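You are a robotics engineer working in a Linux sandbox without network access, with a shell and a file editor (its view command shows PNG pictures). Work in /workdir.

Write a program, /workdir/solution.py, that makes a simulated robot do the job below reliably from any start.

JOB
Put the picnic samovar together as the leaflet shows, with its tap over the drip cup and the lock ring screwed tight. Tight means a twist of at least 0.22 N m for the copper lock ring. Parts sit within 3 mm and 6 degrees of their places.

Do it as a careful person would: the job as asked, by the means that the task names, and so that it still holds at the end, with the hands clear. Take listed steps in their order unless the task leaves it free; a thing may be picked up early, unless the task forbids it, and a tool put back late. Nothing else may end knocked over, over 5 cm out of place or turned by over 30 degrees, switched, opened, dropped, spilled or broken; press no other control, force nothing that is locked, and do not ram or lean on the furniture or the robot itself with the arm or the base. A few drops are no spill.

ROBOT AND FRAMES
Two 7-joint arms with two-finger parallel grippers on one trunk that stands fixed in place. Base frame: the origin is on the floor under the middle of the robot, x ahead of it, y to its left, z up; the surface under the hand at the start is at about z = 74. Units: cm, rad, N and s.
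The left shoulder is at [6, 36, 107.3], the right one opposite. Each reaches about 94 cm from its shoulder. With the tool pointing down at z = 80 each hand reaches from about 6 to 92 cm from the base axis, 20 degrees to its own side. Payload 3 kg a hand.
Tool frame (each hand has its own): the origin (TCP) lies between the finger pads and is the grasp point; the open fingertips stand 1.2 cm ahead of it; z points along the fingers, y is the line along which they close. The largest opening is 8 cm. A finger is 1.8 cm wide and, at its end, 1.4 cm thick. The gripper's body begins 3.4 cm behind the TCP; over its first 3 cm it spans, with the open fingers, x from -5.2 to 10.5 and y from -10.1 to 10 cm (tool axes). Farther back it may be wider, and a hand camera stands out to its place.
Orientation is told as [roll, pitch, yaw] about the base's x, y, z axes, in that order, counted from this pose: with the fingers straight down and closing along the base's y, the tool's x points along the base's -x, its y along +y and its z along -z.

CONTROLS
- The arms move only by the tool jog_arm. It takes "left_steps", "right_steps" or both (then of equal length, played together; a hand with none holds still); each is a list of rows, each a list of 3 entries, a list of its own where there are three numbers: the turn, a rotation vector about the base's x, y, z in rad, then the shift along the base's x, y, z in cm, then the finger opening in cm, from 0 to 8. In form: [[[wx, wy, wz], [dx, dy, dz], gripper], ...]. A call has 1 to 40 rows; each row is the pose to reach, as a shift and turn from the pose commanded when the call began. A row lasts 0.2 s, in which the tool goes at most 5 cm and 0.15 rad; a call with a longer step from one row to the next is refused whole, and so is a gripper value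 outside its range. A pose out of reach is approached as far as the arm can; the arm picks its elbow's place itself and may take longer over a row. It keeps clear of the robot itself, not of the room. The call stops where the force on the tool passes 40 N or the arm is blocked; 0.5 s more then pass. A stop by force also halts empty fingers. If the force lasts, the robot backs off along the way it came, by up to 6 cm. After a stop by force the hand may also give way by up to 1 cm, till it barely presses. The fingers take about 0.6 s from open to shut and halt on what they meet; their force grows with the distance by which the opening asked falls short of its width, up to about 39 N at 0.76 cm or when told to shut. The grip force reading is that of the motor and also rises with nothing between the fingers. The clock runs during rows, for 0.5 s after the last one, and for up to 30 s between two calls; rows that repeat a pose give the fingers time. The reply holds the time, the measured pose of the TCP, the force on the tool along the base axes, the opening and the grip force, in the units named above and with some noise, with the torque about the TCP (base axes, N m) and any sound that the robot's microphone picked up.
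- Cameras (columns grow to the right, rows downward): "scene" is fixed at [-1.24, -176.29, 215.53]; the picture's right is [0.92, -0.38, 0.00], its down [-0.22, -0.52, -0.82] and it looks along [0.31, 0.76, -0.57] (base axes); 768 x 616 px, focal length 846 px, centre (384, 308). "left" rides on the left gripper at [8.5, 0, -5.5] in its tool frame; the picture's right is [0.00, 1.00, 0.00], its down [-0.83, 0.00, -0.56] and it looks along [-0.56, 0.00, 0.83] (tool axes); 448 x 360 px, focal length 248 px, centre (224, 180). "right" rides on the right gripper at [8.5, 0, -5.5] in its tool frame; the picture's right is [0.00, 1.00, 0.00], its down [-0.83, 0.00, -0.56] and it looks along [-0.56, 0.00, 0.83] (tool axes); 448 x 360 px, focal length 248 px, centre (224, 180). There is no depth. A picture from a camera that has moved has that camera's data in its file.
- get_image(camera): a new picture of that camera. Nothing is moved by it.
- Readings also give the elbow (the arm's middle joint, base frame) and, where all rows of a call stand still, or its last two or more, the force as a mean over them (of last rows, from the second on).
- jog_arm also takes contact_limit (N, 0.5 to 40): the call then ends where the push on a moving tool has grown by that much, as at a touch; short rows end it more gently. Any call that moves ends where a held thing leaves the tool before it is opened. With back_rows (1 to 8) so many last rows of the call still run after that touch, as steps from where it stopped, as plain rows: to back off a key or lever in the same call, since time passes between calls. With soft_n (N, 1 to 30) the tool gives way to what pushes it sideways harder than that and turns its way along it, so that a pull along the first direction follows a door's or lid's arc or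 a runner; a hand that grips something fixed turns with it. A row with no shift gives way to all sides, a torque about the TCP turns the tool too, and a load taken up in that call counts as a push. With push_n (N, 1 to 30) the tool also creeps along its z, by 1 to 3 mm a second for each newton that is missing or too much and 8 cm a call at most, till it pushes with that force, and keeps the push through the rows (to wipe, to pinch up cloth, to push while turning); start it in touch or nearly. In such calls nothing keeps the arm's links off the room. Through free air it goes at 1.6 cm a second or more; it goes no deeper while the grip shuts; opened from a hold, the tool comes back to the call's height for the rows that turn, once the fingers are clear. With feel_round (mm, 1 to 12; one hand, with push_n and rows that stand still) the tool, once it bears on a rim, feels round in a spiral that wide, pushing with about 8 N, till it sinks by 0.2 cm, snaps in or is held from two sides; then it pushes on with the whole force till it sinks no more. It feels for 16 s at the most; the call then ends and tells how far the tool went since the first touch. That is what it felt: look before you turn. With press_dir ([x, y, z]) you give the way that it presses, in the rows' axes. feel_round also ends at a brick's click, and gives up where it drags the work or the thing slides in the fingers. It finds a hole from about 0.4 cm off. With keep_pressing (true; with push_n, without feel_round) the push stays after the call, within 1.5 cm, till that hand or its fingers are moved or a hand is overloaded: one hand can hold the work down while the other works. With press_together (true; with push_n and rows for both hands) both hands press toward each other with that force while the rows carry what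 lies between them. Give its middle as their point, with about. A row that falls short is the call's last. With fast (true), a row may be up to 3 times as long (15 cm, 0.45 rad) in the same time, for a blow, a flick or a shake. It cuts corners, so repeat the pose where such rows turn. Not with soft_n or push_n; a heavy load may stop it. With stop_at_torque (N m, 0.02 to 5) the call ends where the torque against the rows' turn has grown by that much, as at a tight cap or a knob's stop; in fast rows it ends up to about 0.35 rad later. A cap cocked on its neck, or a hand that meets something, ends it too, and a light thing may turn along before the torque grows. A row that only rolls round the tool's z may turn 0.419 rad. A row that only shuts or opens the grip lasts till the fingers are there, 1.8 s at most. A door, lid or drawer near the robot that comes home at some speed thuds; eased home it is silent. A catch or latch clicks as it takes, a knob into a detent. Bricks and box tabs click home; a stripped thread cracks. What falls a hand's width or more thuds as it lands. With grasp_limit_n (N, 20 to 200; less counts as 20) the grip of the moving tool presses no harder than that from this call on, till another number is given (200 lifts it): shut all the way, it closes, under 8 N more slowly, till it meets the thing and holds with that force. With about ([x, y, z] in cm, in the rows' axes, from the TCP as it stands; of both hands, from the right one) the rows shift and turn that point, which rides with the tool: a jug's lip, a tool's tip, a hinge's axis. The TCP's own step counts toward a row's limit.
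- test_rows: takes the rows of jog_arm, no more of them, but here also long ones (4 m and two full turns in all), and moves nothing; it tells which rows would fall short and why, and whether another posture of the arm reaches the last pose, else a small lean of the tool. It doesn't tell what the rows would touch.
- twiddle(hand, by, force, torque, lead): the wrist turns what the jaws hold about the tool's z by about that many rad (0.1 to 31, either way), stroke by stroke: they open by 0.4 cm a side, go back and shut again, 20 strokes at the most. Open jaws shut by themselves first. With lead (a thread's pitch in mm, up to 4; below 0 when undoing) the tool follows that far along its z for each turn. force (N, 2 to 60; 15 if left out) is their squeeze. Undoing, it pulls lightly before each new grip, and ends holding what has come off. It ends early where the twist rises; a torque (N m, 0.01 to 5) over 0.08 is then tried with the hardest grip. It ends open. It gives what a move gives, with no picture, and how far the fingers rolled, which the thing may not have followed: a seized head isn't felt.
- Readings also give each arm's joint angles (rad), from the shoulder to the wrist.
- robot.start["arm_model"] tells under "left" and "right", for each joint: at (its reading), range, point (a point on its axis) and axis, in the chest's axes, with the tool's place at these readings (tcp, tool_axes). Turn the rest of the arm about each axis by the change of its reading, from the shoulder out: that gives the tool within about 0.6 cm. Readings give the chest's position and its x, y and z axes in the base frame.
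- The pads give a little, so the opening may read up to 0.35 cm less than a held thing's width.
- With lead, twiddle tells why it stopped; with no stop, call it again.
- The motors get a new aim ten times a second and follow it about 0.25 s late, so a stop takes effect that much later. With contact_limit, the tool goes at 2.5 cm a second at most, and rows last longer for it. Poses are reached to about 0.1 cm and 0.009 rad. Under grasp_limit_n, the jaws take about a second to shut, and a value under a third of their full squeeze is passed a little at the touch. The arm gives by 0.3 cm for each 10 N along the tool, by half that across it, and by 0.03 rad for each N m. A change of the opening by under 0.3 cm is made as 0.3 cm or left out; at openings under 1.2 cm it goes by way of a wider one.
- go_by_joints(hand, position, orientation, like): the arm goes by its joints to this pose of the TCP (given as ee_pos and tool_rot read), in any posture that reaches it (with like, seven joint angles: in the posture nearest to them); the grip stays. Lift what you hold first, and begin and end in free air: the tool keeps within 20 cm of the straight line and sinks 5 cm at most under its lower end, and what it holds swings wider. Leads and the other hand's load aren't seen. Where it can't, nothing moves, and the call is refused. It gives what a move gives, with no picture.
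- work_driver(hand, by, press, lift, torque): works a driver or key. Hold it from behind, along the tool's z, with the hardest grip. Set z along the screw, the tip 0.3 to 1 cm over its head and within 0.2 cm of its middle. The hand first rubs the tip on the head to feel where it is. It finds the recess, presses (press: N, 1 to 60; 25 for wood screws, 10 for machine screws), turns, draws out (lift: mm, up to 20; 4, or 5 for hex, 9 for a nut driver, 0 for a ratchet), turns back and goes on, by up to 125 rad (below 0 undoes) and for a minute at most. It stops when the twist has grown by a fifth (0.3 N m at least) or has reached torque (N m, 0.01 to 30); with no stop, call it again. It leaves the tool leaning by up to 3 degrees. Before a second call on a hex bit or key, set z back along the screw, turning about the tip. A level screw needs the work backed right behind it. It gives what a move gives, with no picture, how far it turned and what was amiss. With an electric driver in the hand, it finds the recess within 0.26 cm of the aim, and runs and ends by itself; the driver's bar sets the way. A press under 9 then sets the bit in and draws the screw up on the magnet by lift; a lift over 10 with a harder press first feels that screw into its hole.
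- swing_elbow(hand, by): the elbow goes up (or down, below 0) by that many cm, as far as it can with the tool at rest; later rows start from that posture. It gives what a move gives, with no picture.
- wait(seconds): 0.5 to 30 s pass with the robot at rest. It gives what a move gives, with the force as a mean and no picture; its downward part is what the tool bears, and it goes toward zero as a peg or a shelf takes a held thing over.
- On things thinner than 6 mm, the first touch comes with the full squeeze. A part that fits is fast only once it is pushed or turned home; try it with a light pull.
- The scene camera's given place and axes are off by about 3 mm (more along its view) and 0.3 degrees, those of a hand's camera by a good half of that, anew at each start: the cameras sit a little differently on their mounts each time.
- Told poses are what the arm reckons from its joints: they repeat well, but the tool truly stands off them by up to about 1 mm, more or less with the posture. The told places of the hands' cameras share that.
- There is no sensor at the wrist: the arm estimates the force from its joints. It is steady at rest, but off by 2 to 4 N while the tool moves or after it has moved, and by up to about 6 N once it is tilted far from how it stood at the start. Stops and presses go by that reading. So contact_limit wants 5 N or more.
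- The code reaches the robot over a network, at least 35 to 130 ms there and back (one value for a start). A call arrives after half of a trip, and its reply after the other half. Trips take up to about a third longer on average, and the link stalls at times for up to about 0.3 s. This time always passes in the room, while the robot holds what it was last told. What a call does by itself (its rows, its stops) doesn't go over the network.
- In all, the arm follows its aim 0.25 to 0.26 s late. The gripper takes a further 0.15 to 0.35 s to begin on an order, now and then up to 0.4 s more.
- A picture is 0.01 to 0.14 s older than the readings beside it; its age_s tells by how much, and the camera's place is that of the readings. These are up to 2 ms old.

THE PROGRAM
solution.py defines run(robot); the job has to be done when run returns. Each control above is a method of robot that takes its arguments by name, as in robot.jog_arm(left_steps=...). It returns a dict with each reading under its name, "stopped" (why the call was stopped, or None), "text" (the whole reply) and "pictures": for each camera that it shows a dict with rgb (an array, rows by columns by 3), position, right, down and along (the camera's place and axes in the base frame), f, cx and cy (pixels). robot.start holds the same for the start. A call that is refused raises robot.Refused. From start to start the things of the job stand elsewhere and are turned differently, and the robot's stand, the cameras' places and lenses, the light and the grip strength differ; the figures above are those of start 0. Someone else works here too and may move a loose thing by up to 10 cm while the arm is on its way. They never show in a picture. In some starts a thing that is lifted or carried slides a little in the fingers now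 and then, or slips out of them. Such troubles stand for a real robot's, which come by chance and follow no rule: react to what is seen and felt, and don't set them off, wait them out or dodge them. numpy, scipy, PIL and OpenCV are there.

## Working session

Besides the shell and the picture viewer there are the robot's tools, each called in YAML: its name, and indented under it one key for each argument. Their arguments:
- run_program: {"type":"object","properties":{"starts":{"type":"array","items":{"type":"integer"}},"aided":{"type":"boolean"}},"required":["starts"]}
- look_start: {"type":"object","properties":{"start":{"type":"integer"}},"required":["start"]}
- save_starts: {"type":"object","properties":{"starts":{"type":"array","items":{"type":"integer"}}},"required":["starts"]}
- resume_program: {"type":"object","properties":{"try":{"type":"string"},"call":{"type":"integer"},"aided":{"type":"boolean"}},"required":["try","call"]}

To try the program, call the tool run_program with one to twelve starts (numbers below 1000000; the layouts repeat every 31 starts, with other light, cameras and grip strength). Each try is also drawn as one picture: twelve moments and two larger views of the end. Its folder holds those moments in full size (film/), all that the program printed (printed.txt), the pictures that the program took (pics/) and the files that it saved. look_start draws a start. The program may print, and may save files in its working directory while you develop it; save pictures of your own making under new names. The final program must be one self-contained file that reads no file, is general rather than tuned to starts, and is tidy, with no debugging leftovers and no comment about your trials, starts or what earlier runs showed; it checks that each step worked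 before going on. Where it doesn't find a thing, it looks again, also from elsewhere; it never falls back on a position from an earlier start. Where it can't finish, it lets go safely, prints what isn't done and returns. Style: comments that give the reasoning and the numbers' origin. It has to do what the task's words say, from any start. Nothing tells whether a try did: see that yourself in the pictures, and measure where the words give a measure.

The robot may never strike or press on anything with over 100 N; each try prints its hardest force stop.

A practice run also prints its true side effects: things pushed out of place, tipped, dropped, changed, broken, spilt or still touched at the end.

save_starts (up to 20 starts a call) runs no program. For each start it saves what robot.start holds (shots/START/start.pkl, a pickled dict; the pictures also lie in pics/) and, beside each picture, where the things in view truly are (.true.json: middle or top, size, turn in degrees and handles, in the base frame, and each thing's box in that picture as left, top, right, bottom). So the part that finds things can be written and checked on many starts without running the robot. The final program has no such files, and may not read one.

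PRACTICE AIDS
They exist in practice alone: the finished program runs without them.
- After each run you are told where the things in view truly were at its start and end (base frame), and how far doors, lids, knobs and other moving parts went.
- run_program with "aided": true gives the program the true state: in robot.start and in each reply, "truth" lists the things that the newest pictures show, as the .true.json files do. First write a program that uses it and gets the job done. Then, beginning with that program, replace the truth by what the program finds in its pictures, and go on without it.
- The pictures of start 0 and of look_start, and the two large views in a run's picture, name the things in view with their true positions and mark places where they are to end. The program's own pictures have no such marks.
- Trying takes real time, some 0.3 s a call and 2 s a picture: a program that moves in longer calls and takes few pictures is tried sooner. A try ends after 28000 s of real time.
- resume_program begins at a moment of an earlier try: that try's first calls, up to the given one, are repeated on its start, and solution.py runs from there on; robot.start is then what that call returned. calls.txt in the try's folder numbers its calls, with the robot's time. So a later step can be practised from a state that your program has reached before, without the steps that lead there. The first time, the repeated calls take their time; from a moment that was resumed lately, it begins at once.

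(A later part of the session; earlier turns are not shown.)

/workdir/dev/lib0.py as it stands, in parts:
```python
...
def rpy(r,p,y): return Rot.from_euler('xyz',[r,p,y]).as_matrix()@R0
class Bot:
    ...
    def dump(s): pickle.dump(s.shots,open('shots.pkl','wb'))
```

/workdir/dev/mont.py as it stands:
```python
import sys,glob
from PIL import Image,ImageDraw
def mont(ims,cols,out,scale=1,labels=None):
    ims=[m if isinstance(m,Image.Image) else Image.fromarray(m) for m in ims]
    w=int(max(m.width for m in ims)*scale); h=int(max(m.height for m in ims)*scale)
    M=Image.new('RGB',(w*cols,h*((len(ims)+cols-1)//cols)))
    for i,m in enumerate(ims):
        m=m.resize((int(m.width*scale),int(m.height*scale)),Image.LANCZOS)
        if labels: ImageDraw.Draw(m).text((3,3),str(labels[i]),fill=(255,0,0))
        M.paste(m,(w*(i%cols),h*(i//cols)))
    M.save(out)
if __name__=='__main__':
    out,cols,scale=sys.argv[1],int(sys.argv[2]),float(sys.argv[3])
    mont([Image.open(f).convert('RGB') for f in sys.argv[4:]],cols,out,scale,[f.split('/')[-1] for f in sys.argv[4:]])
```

View /workdir/dev/a.png

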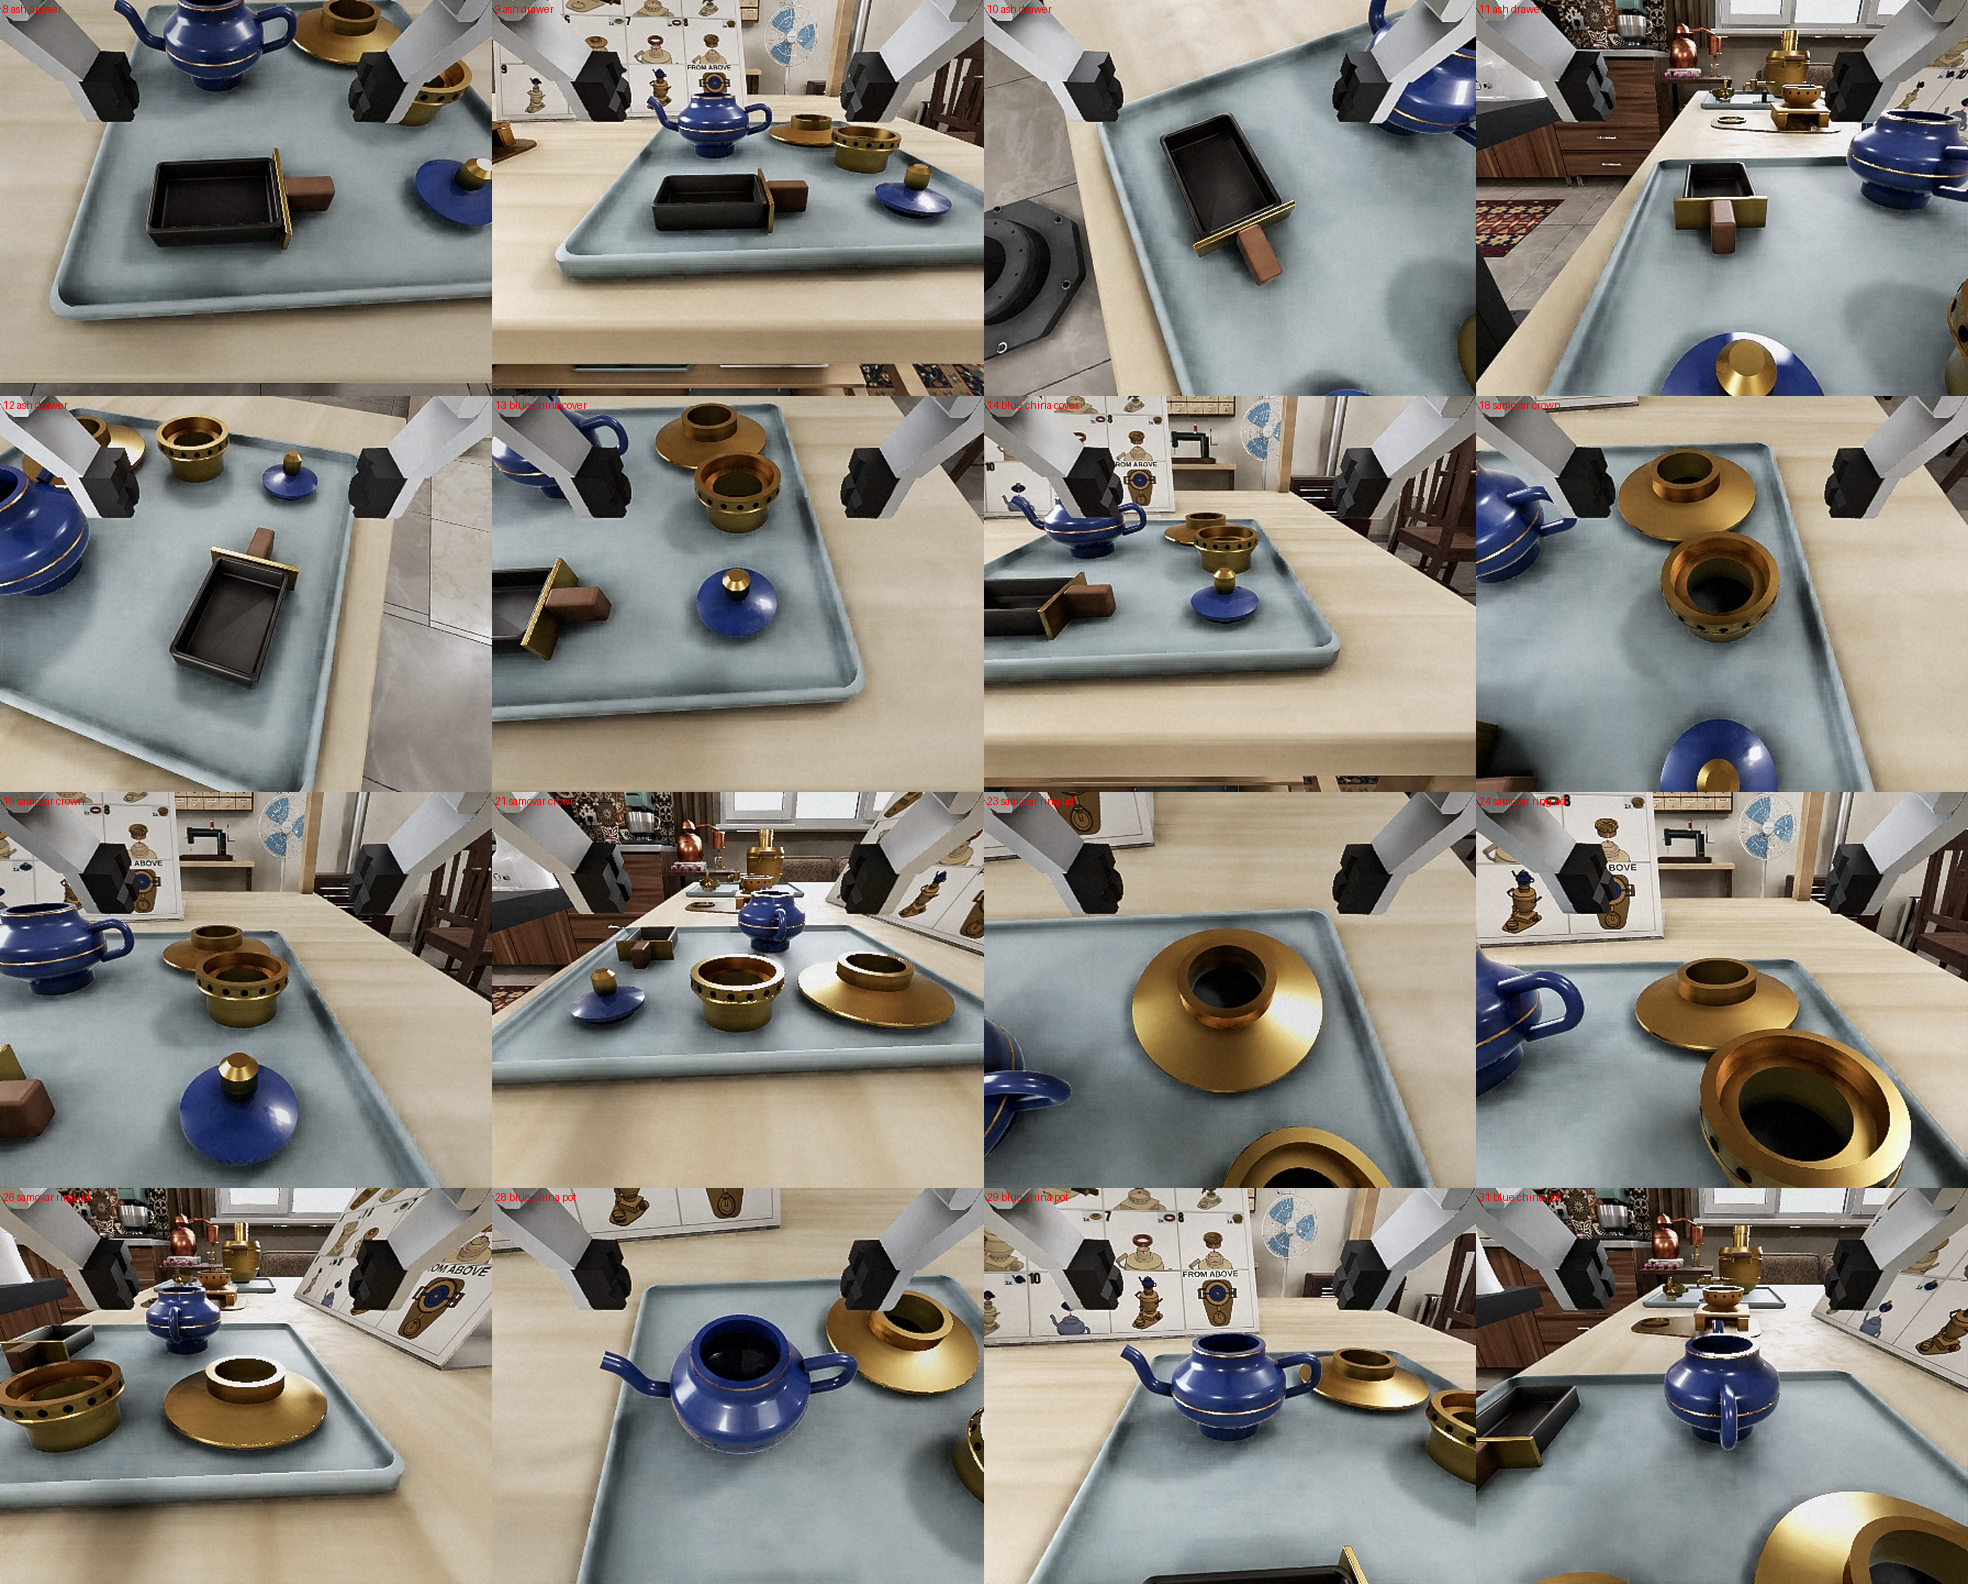

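View /workdir/dev/b.png

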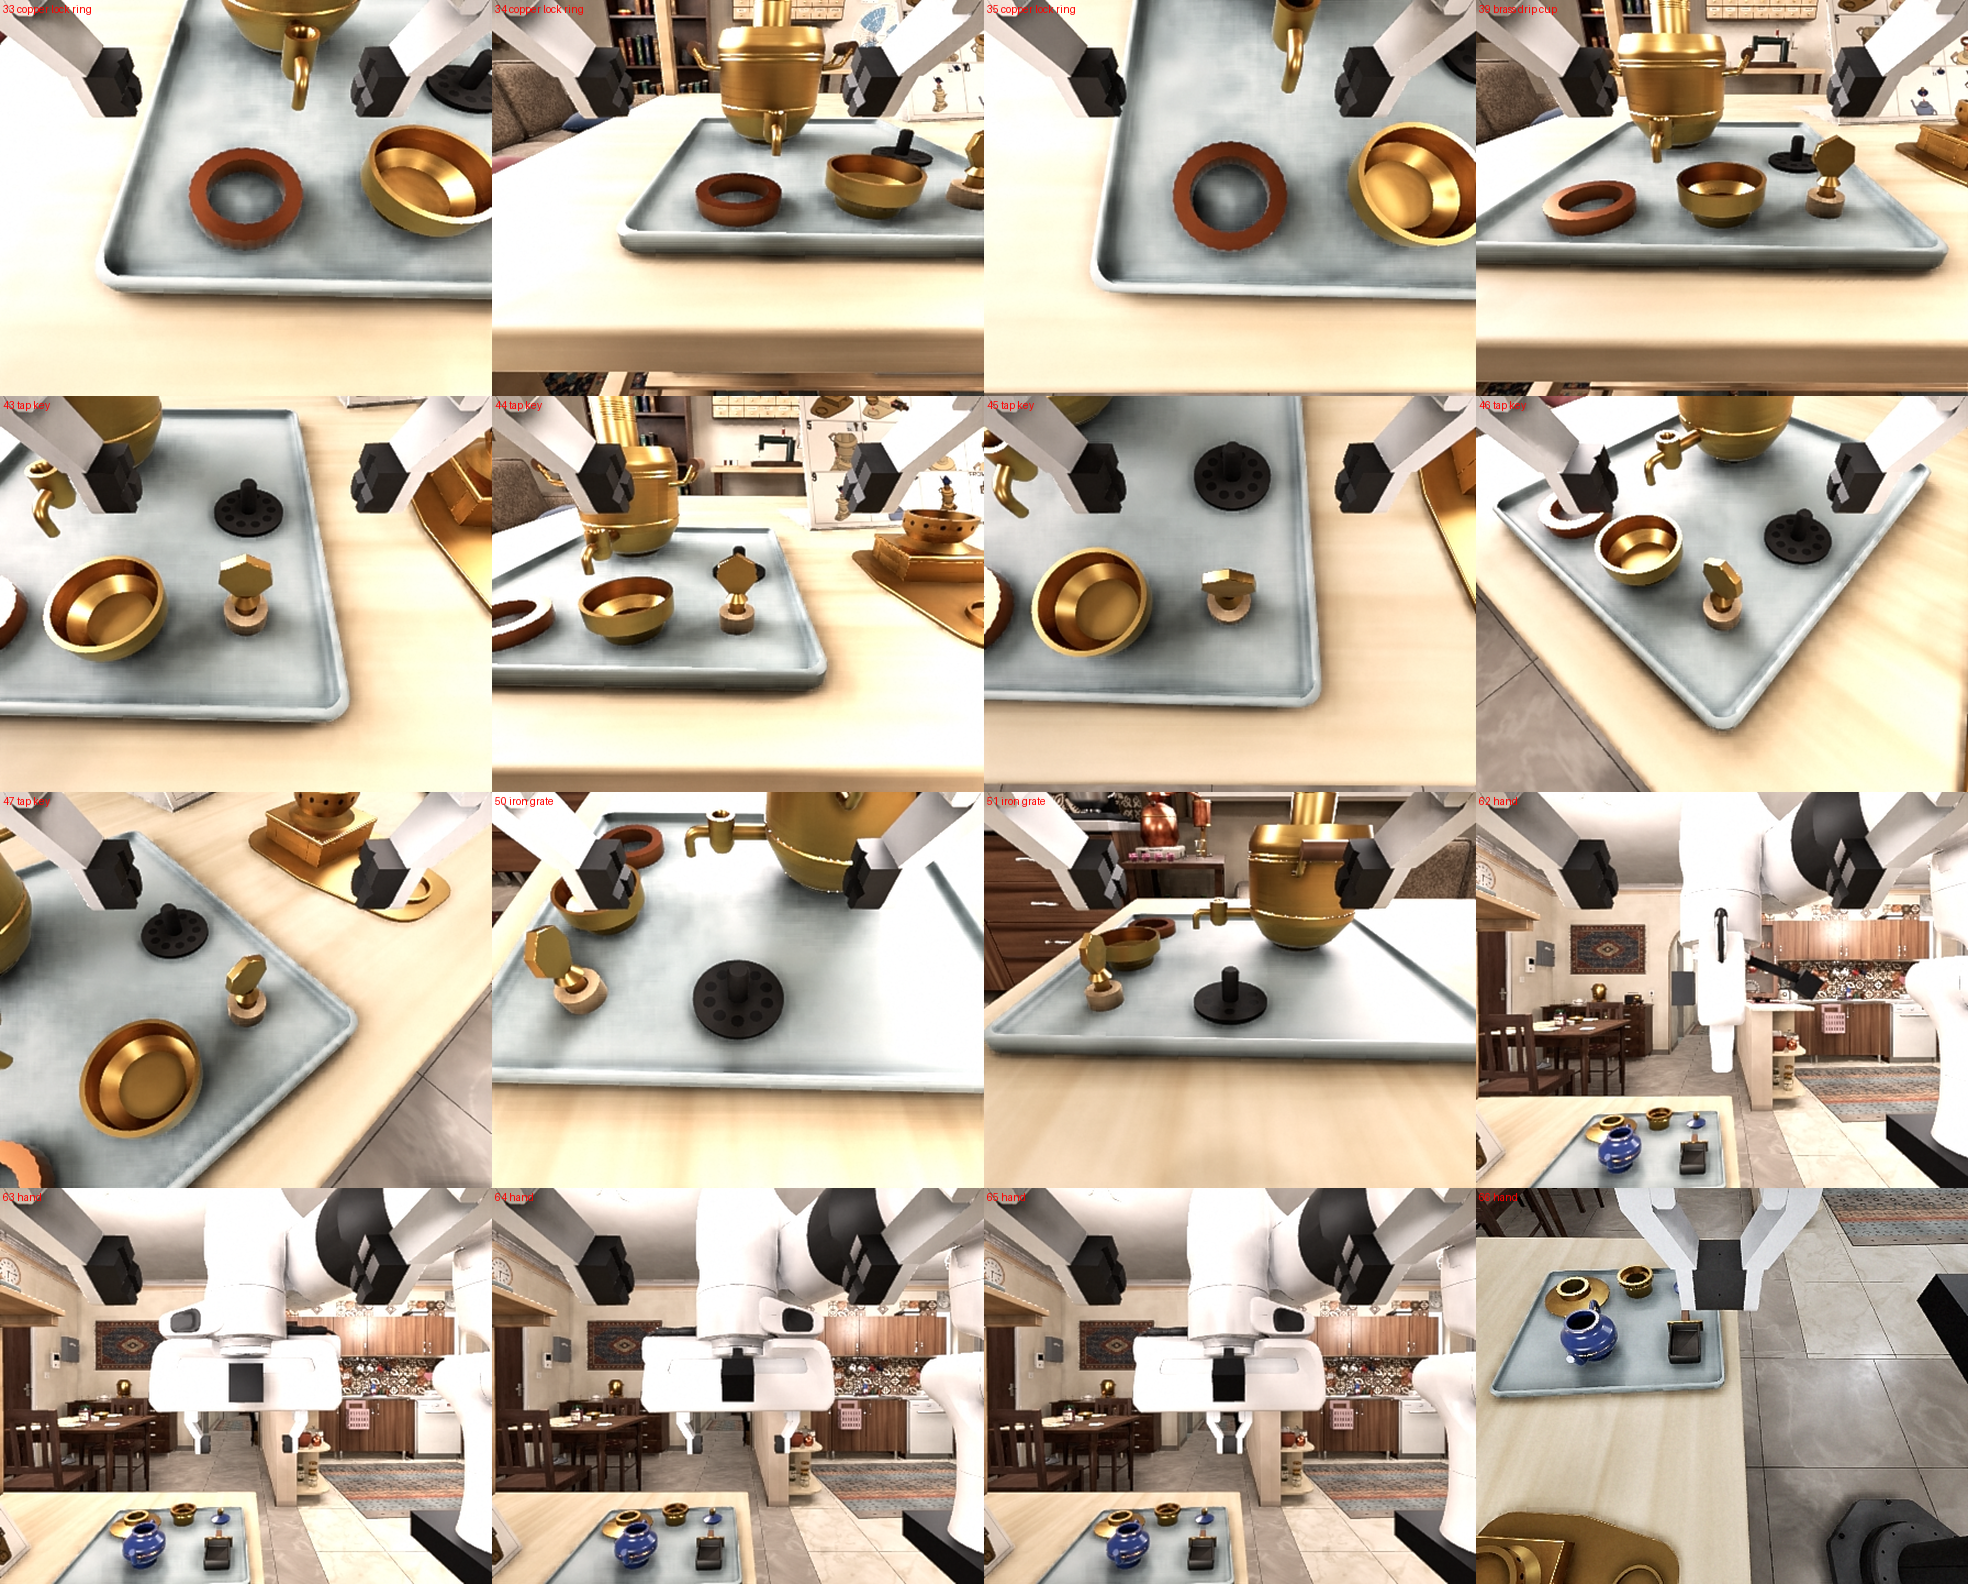

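```bash
cd /workdir; cat > dev/calib_feat.py <<'E'
import pickle,numpy as np,cv2,sys,glob
from scipy.spatial.transform import Rotation as Rot
from scipy.optimize import least_squares
S=pickle.load(open(glob.glob(f'runs/{sys.argv[1]}*/shots.pkl')[0],'rb'))
print({k:v for k,v in S[3].items() if k not in('rgb','truth','reading')})
print(S[3]['reading']['text'])
sift=cv2.SIFT_create(contrastThreshold=0.02)
out={}
for cam in('left','right'):
    V=[s for s in S if s['cam']==cam and s['tag']!='hand']
    K=[]
    for s in V:
        g=cv2.cvtColor(s['rgb'],cv2.COLOR_RGB2GRAY)
        m=np.full(g.shape,255,np.uint8); m[240:,:140]=0; m[240:,310:]=0
        k,d=sift.detectAndCompute(g,m); K.append((np.array([x.pt for x in k])+0.25,d))
    Rs=np.array([np.c_[s['right'],s['down'],s['along']] for s in V]); Ps=np.array([s['position'] for s in V])
    M=[]
    bf=cv2.BFMatcher()
    for i in range(len(V)):
        for j in range(i):
            if np.linalg.norm(Ps[i]-Ps[j])<3: continue
            for a,b in bf.knnMatch(K[i][1],K[j][1],k=2):
                if a.distance<0.65*b.distance: M.append((i,j,*K[i][0][a.queryIdx],*K[j][0][a.trainIdx]))
    M=np.array(M); I=M[:,0].astype(int); J=M[:,1].astype(int)
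    def res(x,sel=slice(None)):
        dR=Rot.from_rotvec(x[3:6]).as_matrix(); R=Rs@dR; P=Ps+Rs@x[:3]; f=248*(1+x[6])
        def ray(uv,k):
            n=(uv-[224,180])/f; n=n*(1+x[7]*(n**2).sum(1,keepdims=True)); return np.einsum('nij,nj->ni',R[k],np.c_[n,np.ones(len(n))])
        a=ray(M[sel,2:4],I[sel]); b=ray(M[sel,4:6],J[sel]); t=P[I[sel]]-P[J[sel]]
        e=(np.cross(a,b)*t).sum(1); na=np.cross(t,b); nb=np.cross(t,a)
        na=np.einsum('nji,nj->ni',R[I[sel]],na)[:,:2]; nb=np.einsum('nji,nj->ni',R[J[sel]],nb)[:,:2]
        return f*e/np.sqrt((na**2).sum(1)+(nb**2).sum(1))
    sel=np.abs(res(np.zeros(8)))<5
    print(cam,len(M),sel.sum(),'median before',np.median(np.abs(res(np.zeros(8),sel))))
    for n in (8,6):
        r=least_squares(lambda x:res(np.r_[x,np.zeros(8-n)],sel),np.zeros(n),loss='cauchy',f_scale=0.4,x_scale=[.1,.1,.1,.003,.003,.003,.003,.003][:n])
        print(np.round(r.x,4),np.median(np.abs(r.fun)),np.round(np.sqrt(np.diag(np.linalg.inv(r.jac.T@r.jac)))*0.4,4))
    out[cam]=r.x
pickle.dump(out,open(f'dev/cal{sys.argv[1]}.pkl','wb'))
E
python3 dev/calib_feat.py 005; python3 -c "import cv2,scipy,numpy;print(cv2.__version__,scipy.__version__,numpy.__version__)"
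```

```text
{'position': array([69.47, -4.49, 91.59]), 'right': array([-0.6366,  0.7704, -0.0344]), 'down': array([0.6708, 0.5751, 0.4684]), 'along': array([ 0.3807,  0.2751, -0.8828]), 'f': 248.0, 'cx': 224.0, 'cy': 180.0, 'age_s': 0.113, 'tag': 'foot', 'cam': 'right'}
taken
left 2257 832 median before 0.9468315113587173
[-0.0823  0.1126  0.2856  0.0026  0.0039  0.0007 -0.0045 -0.0016] 0.6563287344047581 [0.0064 0.0276 0.0282 0.001  0.0005 0.0005 0.0018 0.0023]
[-0.0857  0.0795  0.2183  0.0011  0.0039  0.0007] 0.661735905633045 [0.0063 0.0259 0.0122 0.001  0.0005 0.0005]
right 2267 861 median before 0.525598420897968
[ 0.0593 -0.126   0.1744 -0.0113 -0.0058 -0.0065  0.0057 -0.0103] 0.41386261704953703 [0.022  0.058  0.0496 0.0013 0.0009 0.0007 0.0033 0.0039]
[ 0.0219 -0.1141  0.3122 -0.0081 -0.0038 -0.0058] 0.4253843361605994 [0.0255 0.052  0.045  0.0008 0.0012 0.001 ]
4.12.0 1.16.1 2.3.5
```

```bash
cd /workdir; cat > dev/t.py <<'E'
import pickle,numpy as np,sys
sys.path.append('dev')
from lib0 import *
np.set_printoptions(suppress=True,precision=3,linewidth=200)
for k in range(20):
    s=pickle.load(open(f'shots/{k}/start.pkl','rb'))
    o=[]
    for h in('left','right'):
        R=rpy(*s[h+'_tool_rot']); c=s['pictures'][h]
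        o+=[R.T@(c['position']-s[h+'_ee_pos']),R.T@c['along'],(R.T@c['right'])[0].round(3),c['f'],c['cx']]
    print(k,*o)
S=pickle.load(open('runs/005_start0/shots.pkl','rb'))
print(S[3]['reading'])
E
python3 dev/t.py; python3 - <<'E'
import sys,pickle
sys.path.append('/workdir/dev')
from mont import *
ims=[];lab=[]
for k in range(1,16):
    s=pickle.load(open(f'/workdir/shots/{k}/start.pkl','rb'))
    for h in('left','right'): ims.append(s['pictures'][h]['rgb'][::-1,::-1].copy()); lab.append(f'{k}{h}')
mont(ims,6,'/workdir/dev/a.png',0.75,lab)
E
```

```text
0 [ 8.69  0.02 -5.47] [-0.561 -0.     0.828] -0.0 248.0 224.0 [ 8.548 -0.005 -5.534] [-0.562 -0.001  0.827] 0.0 248.0 224.0
1 [ 8.68  -0.007 -5.46 ] [-0.563 -0.     0.827] 0.0 248.0 224.0 [ 8.508 -0.021 -5.514] [-0.562  0.     0.827] 0.0 248.0 224.0
2 [ 8.7   -0.001 -5.45 ] [-0.562 -0.001  0.827] -0.001 248.0 224.0 [ 8.521 -0.05  -5.523] [-0.562 -0.002  0.827] -0.002 248.0 224.0
3 [ 8.67   0.003 -5.46 ] [-0.561  0.001  0.828] -0.0 248.0 224.0 [ 8.501 -0.033 -5.503] [-0.561  0.002  0.828] 0.001 248.0 224.0
4 [ 8.67  0.03 -5.46] [-0.563  0.     0.827] 0.0 248.0 224.0 [ 8.54  -0.039 -5.57 ] [-0.563  0.001  0.827] 0.0 248.0 224.0
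5 [ 8.71 -0.01 -5.45] [-0.564  0.     0.826] 0.0 248.0 224.0 [ 8.511 -0.027 -5.543] [-0.565  0.001  0.825] 0.001 248.0 224.0
6 [ 8.68   0.004 -5.46 ] [-0.562 -0.001  0.827] 0.001 248.0 224.0 [ 8.54 -0.03 -5.55] [-0.562 -0.002  0.827] 0.0 248.0 224.0
7 [ 8.671 -0.007 -5.453] [-0.563 -0.     0.826] 0.0 248.0 224.0 [ 8.53 -0.05 -5.53] [-0.562 -0.001  0.827] -0.0 248.0 224.0
8 [ 8.69  0.   -5.46] [-0.563  0.     0.827] 0.001 248.0 224.0 [ 8.53  -0.027 -5.52 ] [-0.562  0.001  0.827] 0.002 248.0 224.0
9 [ 8.691 -0.007 -5.453] [-0.565  0.002  0.825] 0.001 248.0 224.0 [ 8.54 -0.02 -5.52] [-0.563  0.001  0.826] -0.0 248.0 224.0
10 [ 8.71   0.011 -5.46 ] [-0.562 -0.001  0.827] -0.001 248.0 224.0 [ 8.51 -0.02 -5.56] [-0.561 -0.     0.828] 0.0 248.0 224.0
11 [ 8.679  0.023 -5.467] [-0.562  0.001  0.827] 0.002 248.0 224.0 [ 8.51 -0.05 -5.54] [-0.563  0.002  0.827] 0.002 248.0 224.0
12 [ 8.67  0.   -5.45] [-0.562  0.     0.827] -0.001 248.0 224.0 [ 8.5  -0.02 -5.52] [-0.562  0.     0.827] -0.001 248.0 224.0
13 [ 8.71  0.   -5.44] [-0.562  0.002  0.827] 0.002 248.0 224.0 [ 8.52  -0.033 -5.52 ] [-0.562  0.     0.827] 0.0 248.0 224.0
14 [ 8.67   0.013 -5.46 ] [-0.563 -0.001  0.827] 0.0 248.0 224.0 [ 8.52  -0.003 -5.52 ] [-0.562 -0.001  0.827] -0.0 248.0 224.0
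15 [ 8.67  -0.017 -5.49 ] [-0.562  0.     0.827] -0.001 248.0 224.0 [ 8.53  -0.047 -5.52 ] [-0.561  0.     0.828] -0.001 248.0 224.0
16 [ 8.68  0.   -5.47] [-0.563 -0.     0.827] 0.0 248.0 224.0 [ 8.5   -0.027 -5.51 ] [-0.563  0.001  0.827] 0.001 248.0 224.0
17 [ 8.72   0.023 -5.47 ] [-0.561  0.     0.828] -0.001 248.0 224.0 [ 8.51 -0.04 -5.51] [-0.562  0.     0.827] -0.001 248.0 224.0
18 [ 8.681 -0.027 -5.443] [-0.562 -0.     0.827] -0.0 248.0 224.0 [ 8.52  -0.006 -5.51 ] [-0.562 -0.001  0.827] -0.001 248.0 224.0
19 [ 8.69   0.007 -5.47 ] [-0.561 -0.002  0.828] -0.002 248.0 224.0 [ 8.53 -0.03 -5.54] [-0.561 -0.001  0.828] -0.001 248.0 224.0
{'stopped': None, 'text': 'taken', 'taken': ''}
```

View /workdir/dev/a.png

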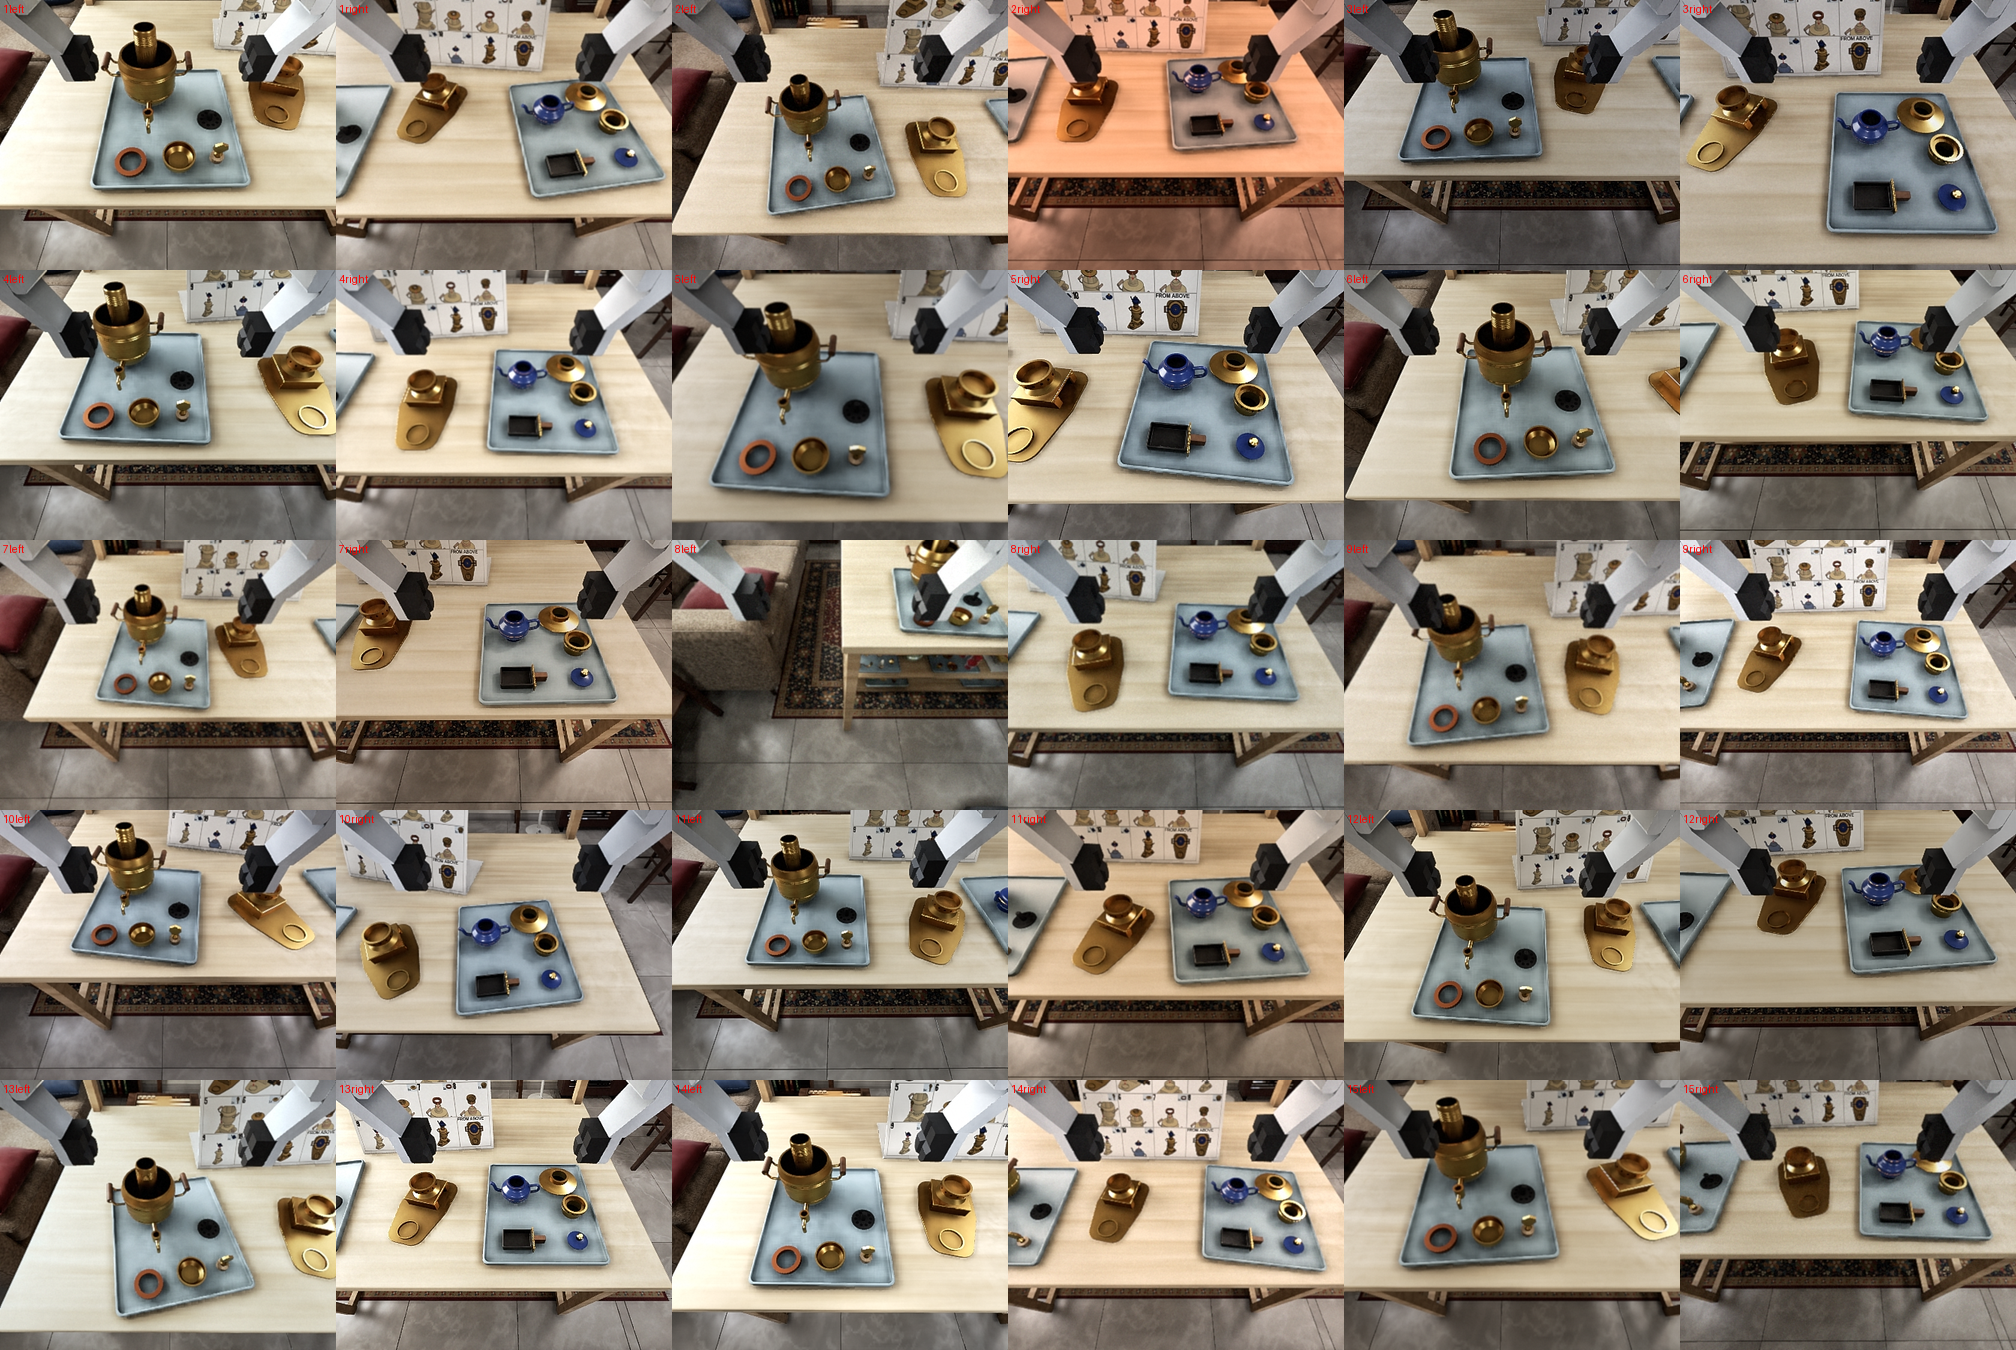

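```bash
cd /workdir; cat > dev/rect.py <<'E'
import pickle,numpy as np,cv2,sys,glob
sys.path.append('dev')
from mont import mont
from scipy.spatial.transform import Rotation as Rot
S=pickle.load(open('runs/005_start0/shots.pkl','rb')); CAL=pickle.load(open('dev/cal005.pkl','rb'))
def cam(s):
    x=CAL[s['cam']]; R=np.c_[s['right'],s['down'],s['along']]
    return s['position']+R@x[:3], R@Rot.from_rotvec(x[3:]).as_matrix()
def rz(a): return Rot.from_euler('z',a,degrees=True).as_matrix()
def rect(i,o,ex,ey,xr,yr,k=40):
    s=S[i]; P,R=cam(s)
    xs=np.arange(xr[0],xr[1],1/k); ys=np.arange(yr[1],yr[0],-1/k)
    X=np.array(o)+xs[None,:,None]*ex+ys[:,None,None]*ey
    c=(X-P)@R; u=(c[...,0]/c[...,2]*248+223.5).astype(np.float32); v=(c[...,1]/c[...,2]*248+179.5).astype(np.float32)
    im=cv2.remap(s['rgb'],u,v,cv2.INTER_CUBIC); im=(255*(im/255.)**0.75).astype(np.uint8); g=im.copy()
    for x in range(int(np.ceil(xr[0])),int(xr[1])+1):
        a=int(round((x-xr[0])*k)); cv2.line(g,(a,0),(a,len(ys)),(255,0,0) if x==0 else (0,255,255),1); cv2.putText(im,str(x),(a+2,12),0,0.45,(255,0,0),1)
    for y in range(int(np.ceil(yr[0])),int(yr[1])+1):
        a=int(round((yr[1]-y)*k)); cv2.line(g,(0,a),(len(xs),a),(255,0,0) if y==0 else (0,255,255),1); cv2.putText(im,str(y),(2,a-2),0,0.45,(255,0,0),1)
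    return cv2.addWeighted(im,0.65,g,0.35,0)
def top(i,o,psi,z,xr,yr,k=40): R=rz(psi); return rect(i,np.array(o)+[0,0,z],R[:,0],R[:,1],xr,yr,k)
def side(i,o,xr,yr,k=40,ex=None):
    P,R=cam(S[i]); d=np.array(o)-P
    if ex is None: ex=np.array([d[1],-d[0],0])/np.hypot(*d[:2])
    return rect(i,o,ex,np.array([0,0,1.]),xr,yr,k)
E
cat > dev/t.py <<'E'
import sys; sys.path.append('dev')
from rect import *
o=np.array([72.1,0,74])+rz(-3)@[4,0,0]
mont([top(6,o,-3,0.3,(-15,7),(-7,7),44),top(4,o,-3,0.3,(-15,7),(-7,7),44),top(4,o,-3,6,(-15,7),(-7,7),44),top(0,o,-3,0.3,(-15,7),(-7,7),44),rect(5,o+rz(-3)@[0,-3.6,0],rz(-3)[:,0],np.array([0,0,1.]),(-15,7),(-3,11),44),side(5,o,(-15,7),(-3,11),44)],2,'dev/a.png')
E
python3 dev/t.py
```

```text
(no output)
```

View /workdir/dev/a.png

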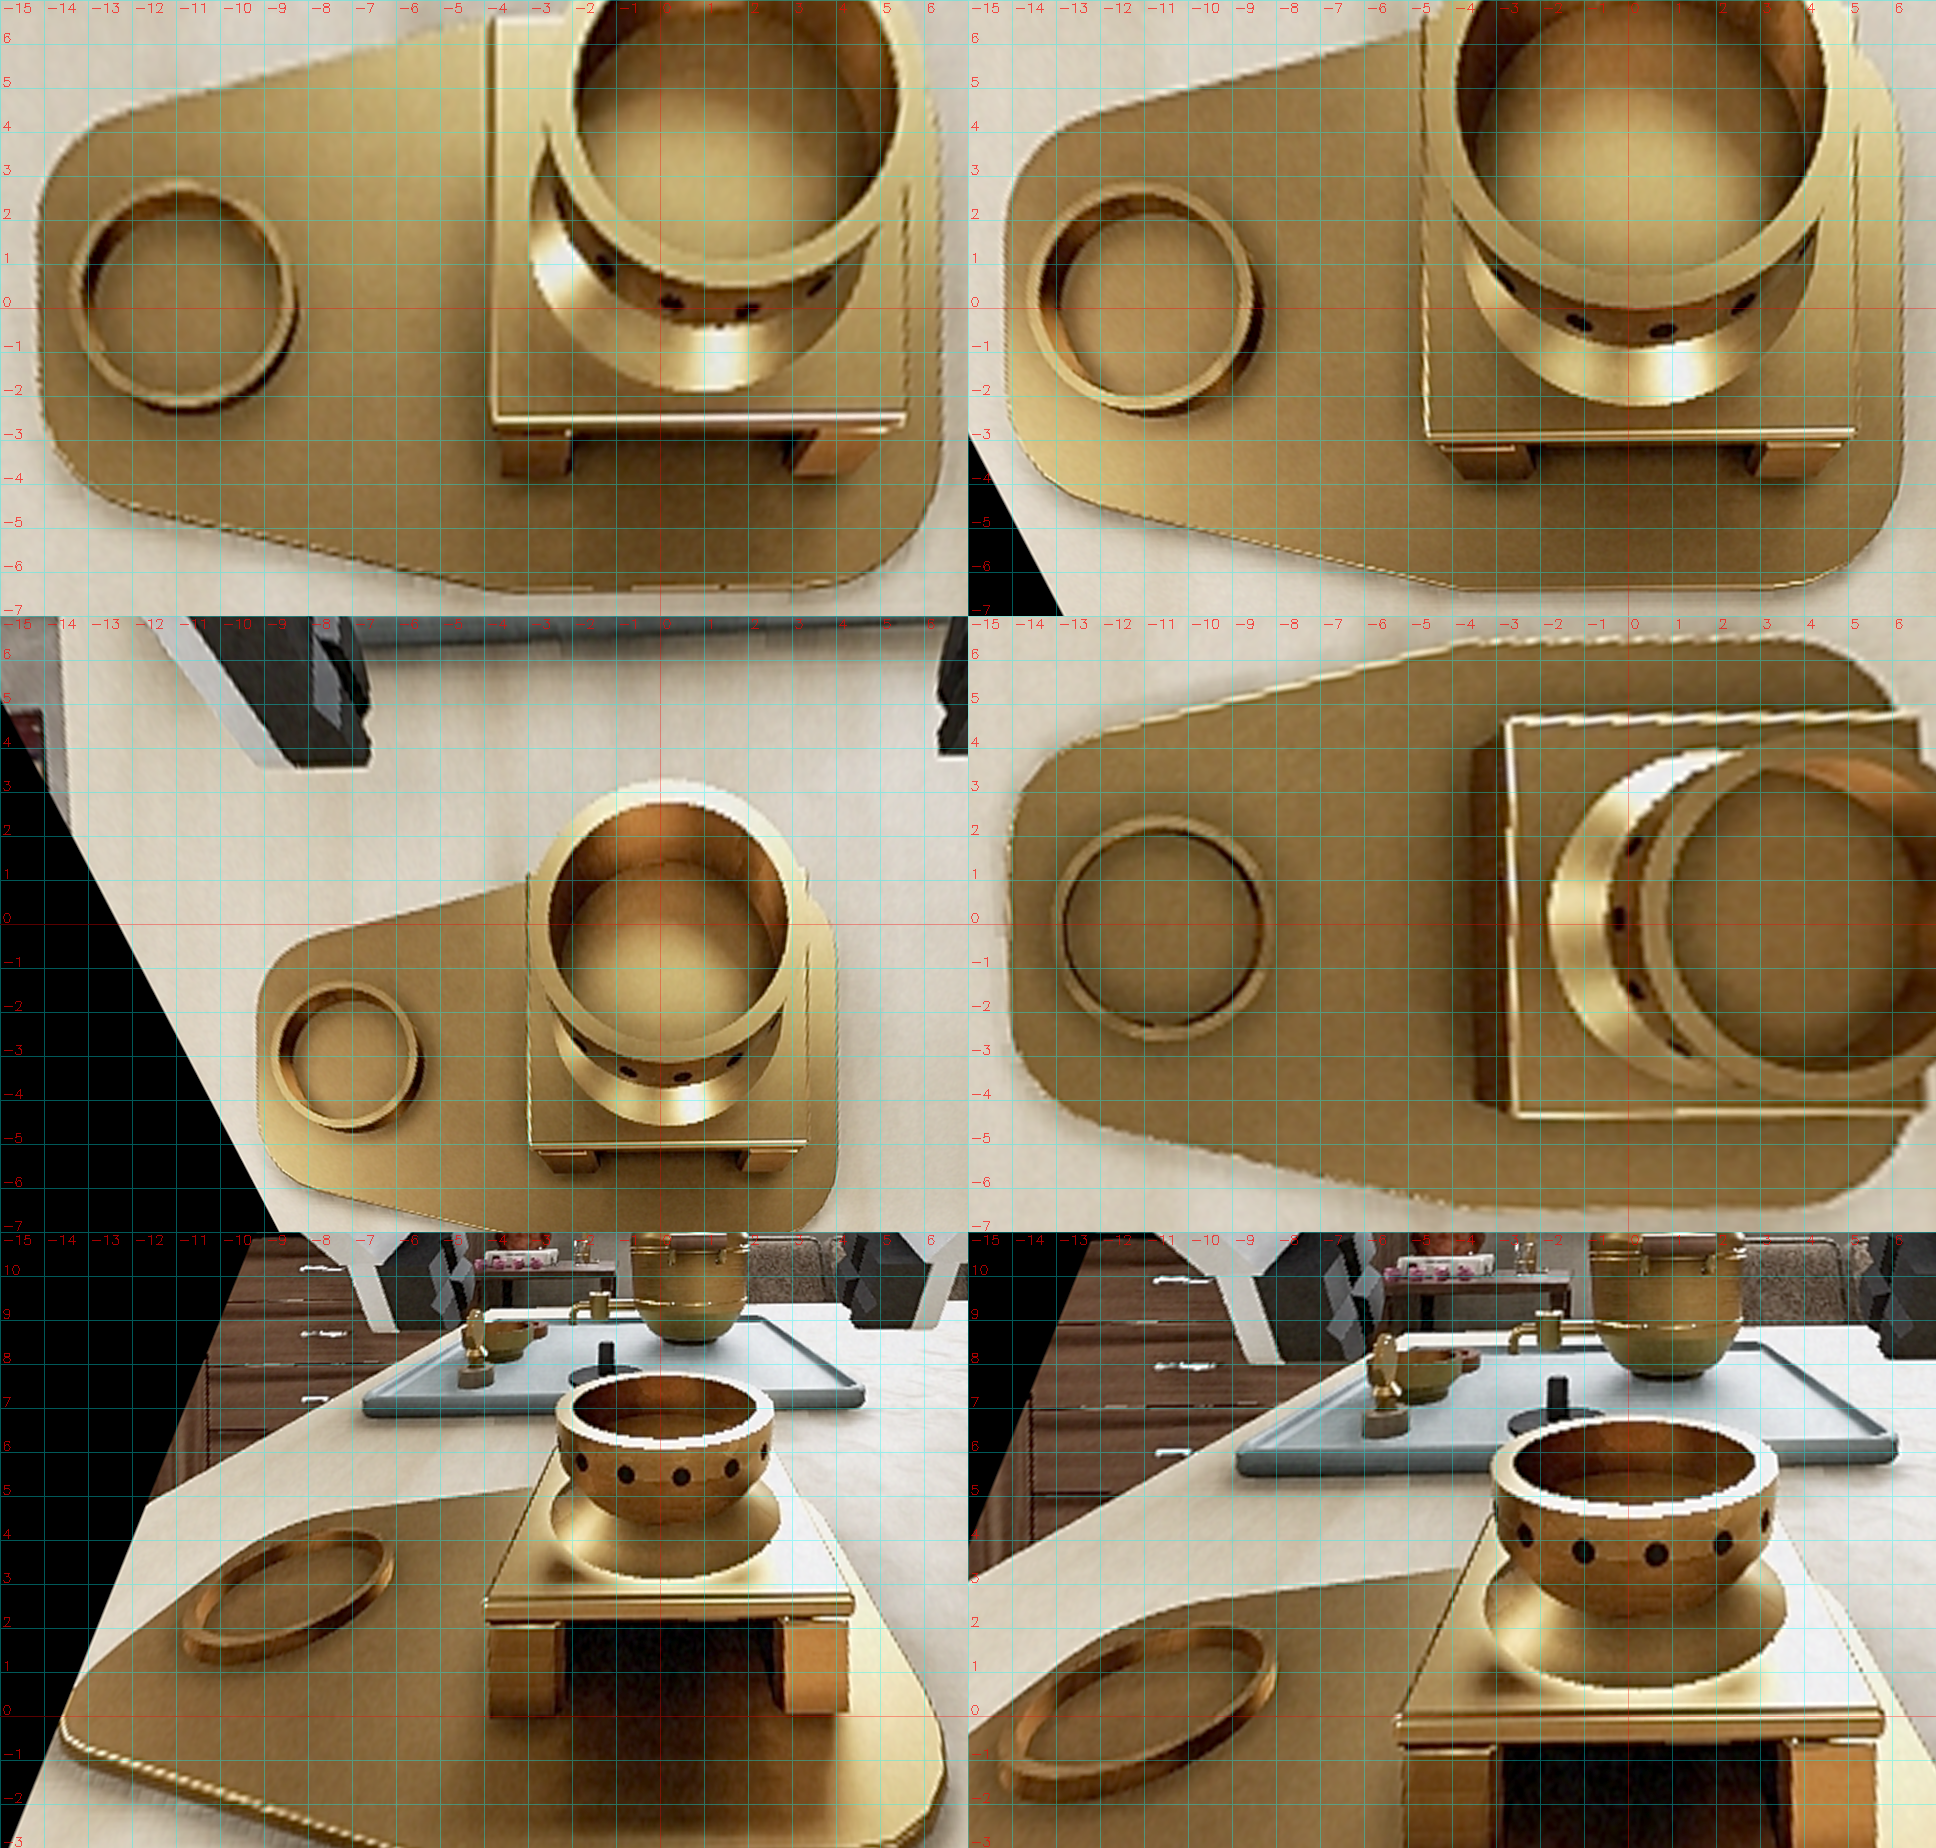

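```bash
cd /workdir; cat > dev/t.py <<'E'
import sys; sys.path.append('dev')
from rect import *
z=np.array([0,0,1.])
o=np.array([77.9,32.2,74.6])+rz(-1)@[3.2,0,0]
R=rz(-1)
mont([rect(59,o,-R[:,0],z,(-7,13),(-1,18),46),rect(55,o,-R[:,1],z,(-10,10),(-1,18),46),top(57,o,-1,10.5,(-13,7),(-9.5,9.5),46),rect(60,o,-R[:,0],z,(3,13),(-1,8.5),92)],2,'dev/a.png')
k=75
mont([side(14,[63.9,-43,74.6],(-4,4),(-1.5,5),k),side(21,[72.4,-43,74.6],(-4,4),(-1.5,5),k),top(18,[72.4,-43,74.6],0,3.1,(-4,4),(-3.25,3.25),k),
 side(39,[64.2,27,74.6],(-4,4),(-1.5,5),k),side(34,[64.1,35.5,74.6],(-4,4),(-1.5,5),k),side(44,[64.6,20,74.6],(-4,4),(-1,5.5),k),
 side(51,[73.6,19.8,74.6],(-4,4),(-1.5,5),k),top(35,[64.1,35.5,74.6],0,1.2,(-4,4),(-3.25,3.25),k),side(51,[64.6,20,74.6],(-4,4),(-1,5.5),k),
 ],3,'dev/b.png')
k=62;R=rz(3)
mont([side(26,[82.3,-40.5,74.6],(-7.5,7.5),(-3,5),k),rect(29,[76.1,-28.6,74.6],-R[:,1],z,(-7.5,7.5),(-1,7),k),
 top(8,[63.3,-31,74.6],3+90,1.7,(-7.5,7.5),(-4,4),k),rect(9,np.array([63.3,-31,74.6])-R[:,0]*2.1,-R[:,1],z,(-7.5,7.5),(-3,5),k),
 rect(11,np.array([63.3,-31,74.6])-R[:,1]*2.3,R[:,0],z,(-7.5,7.5),(-3,5),k),top(28,[76.1,-28.6,74.6],3+90,5.1,(-7.5,7.5),(-4,4),k)],2,'dev/c.png')
E
python3 dev/t.py
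```

```text
(no output)
```

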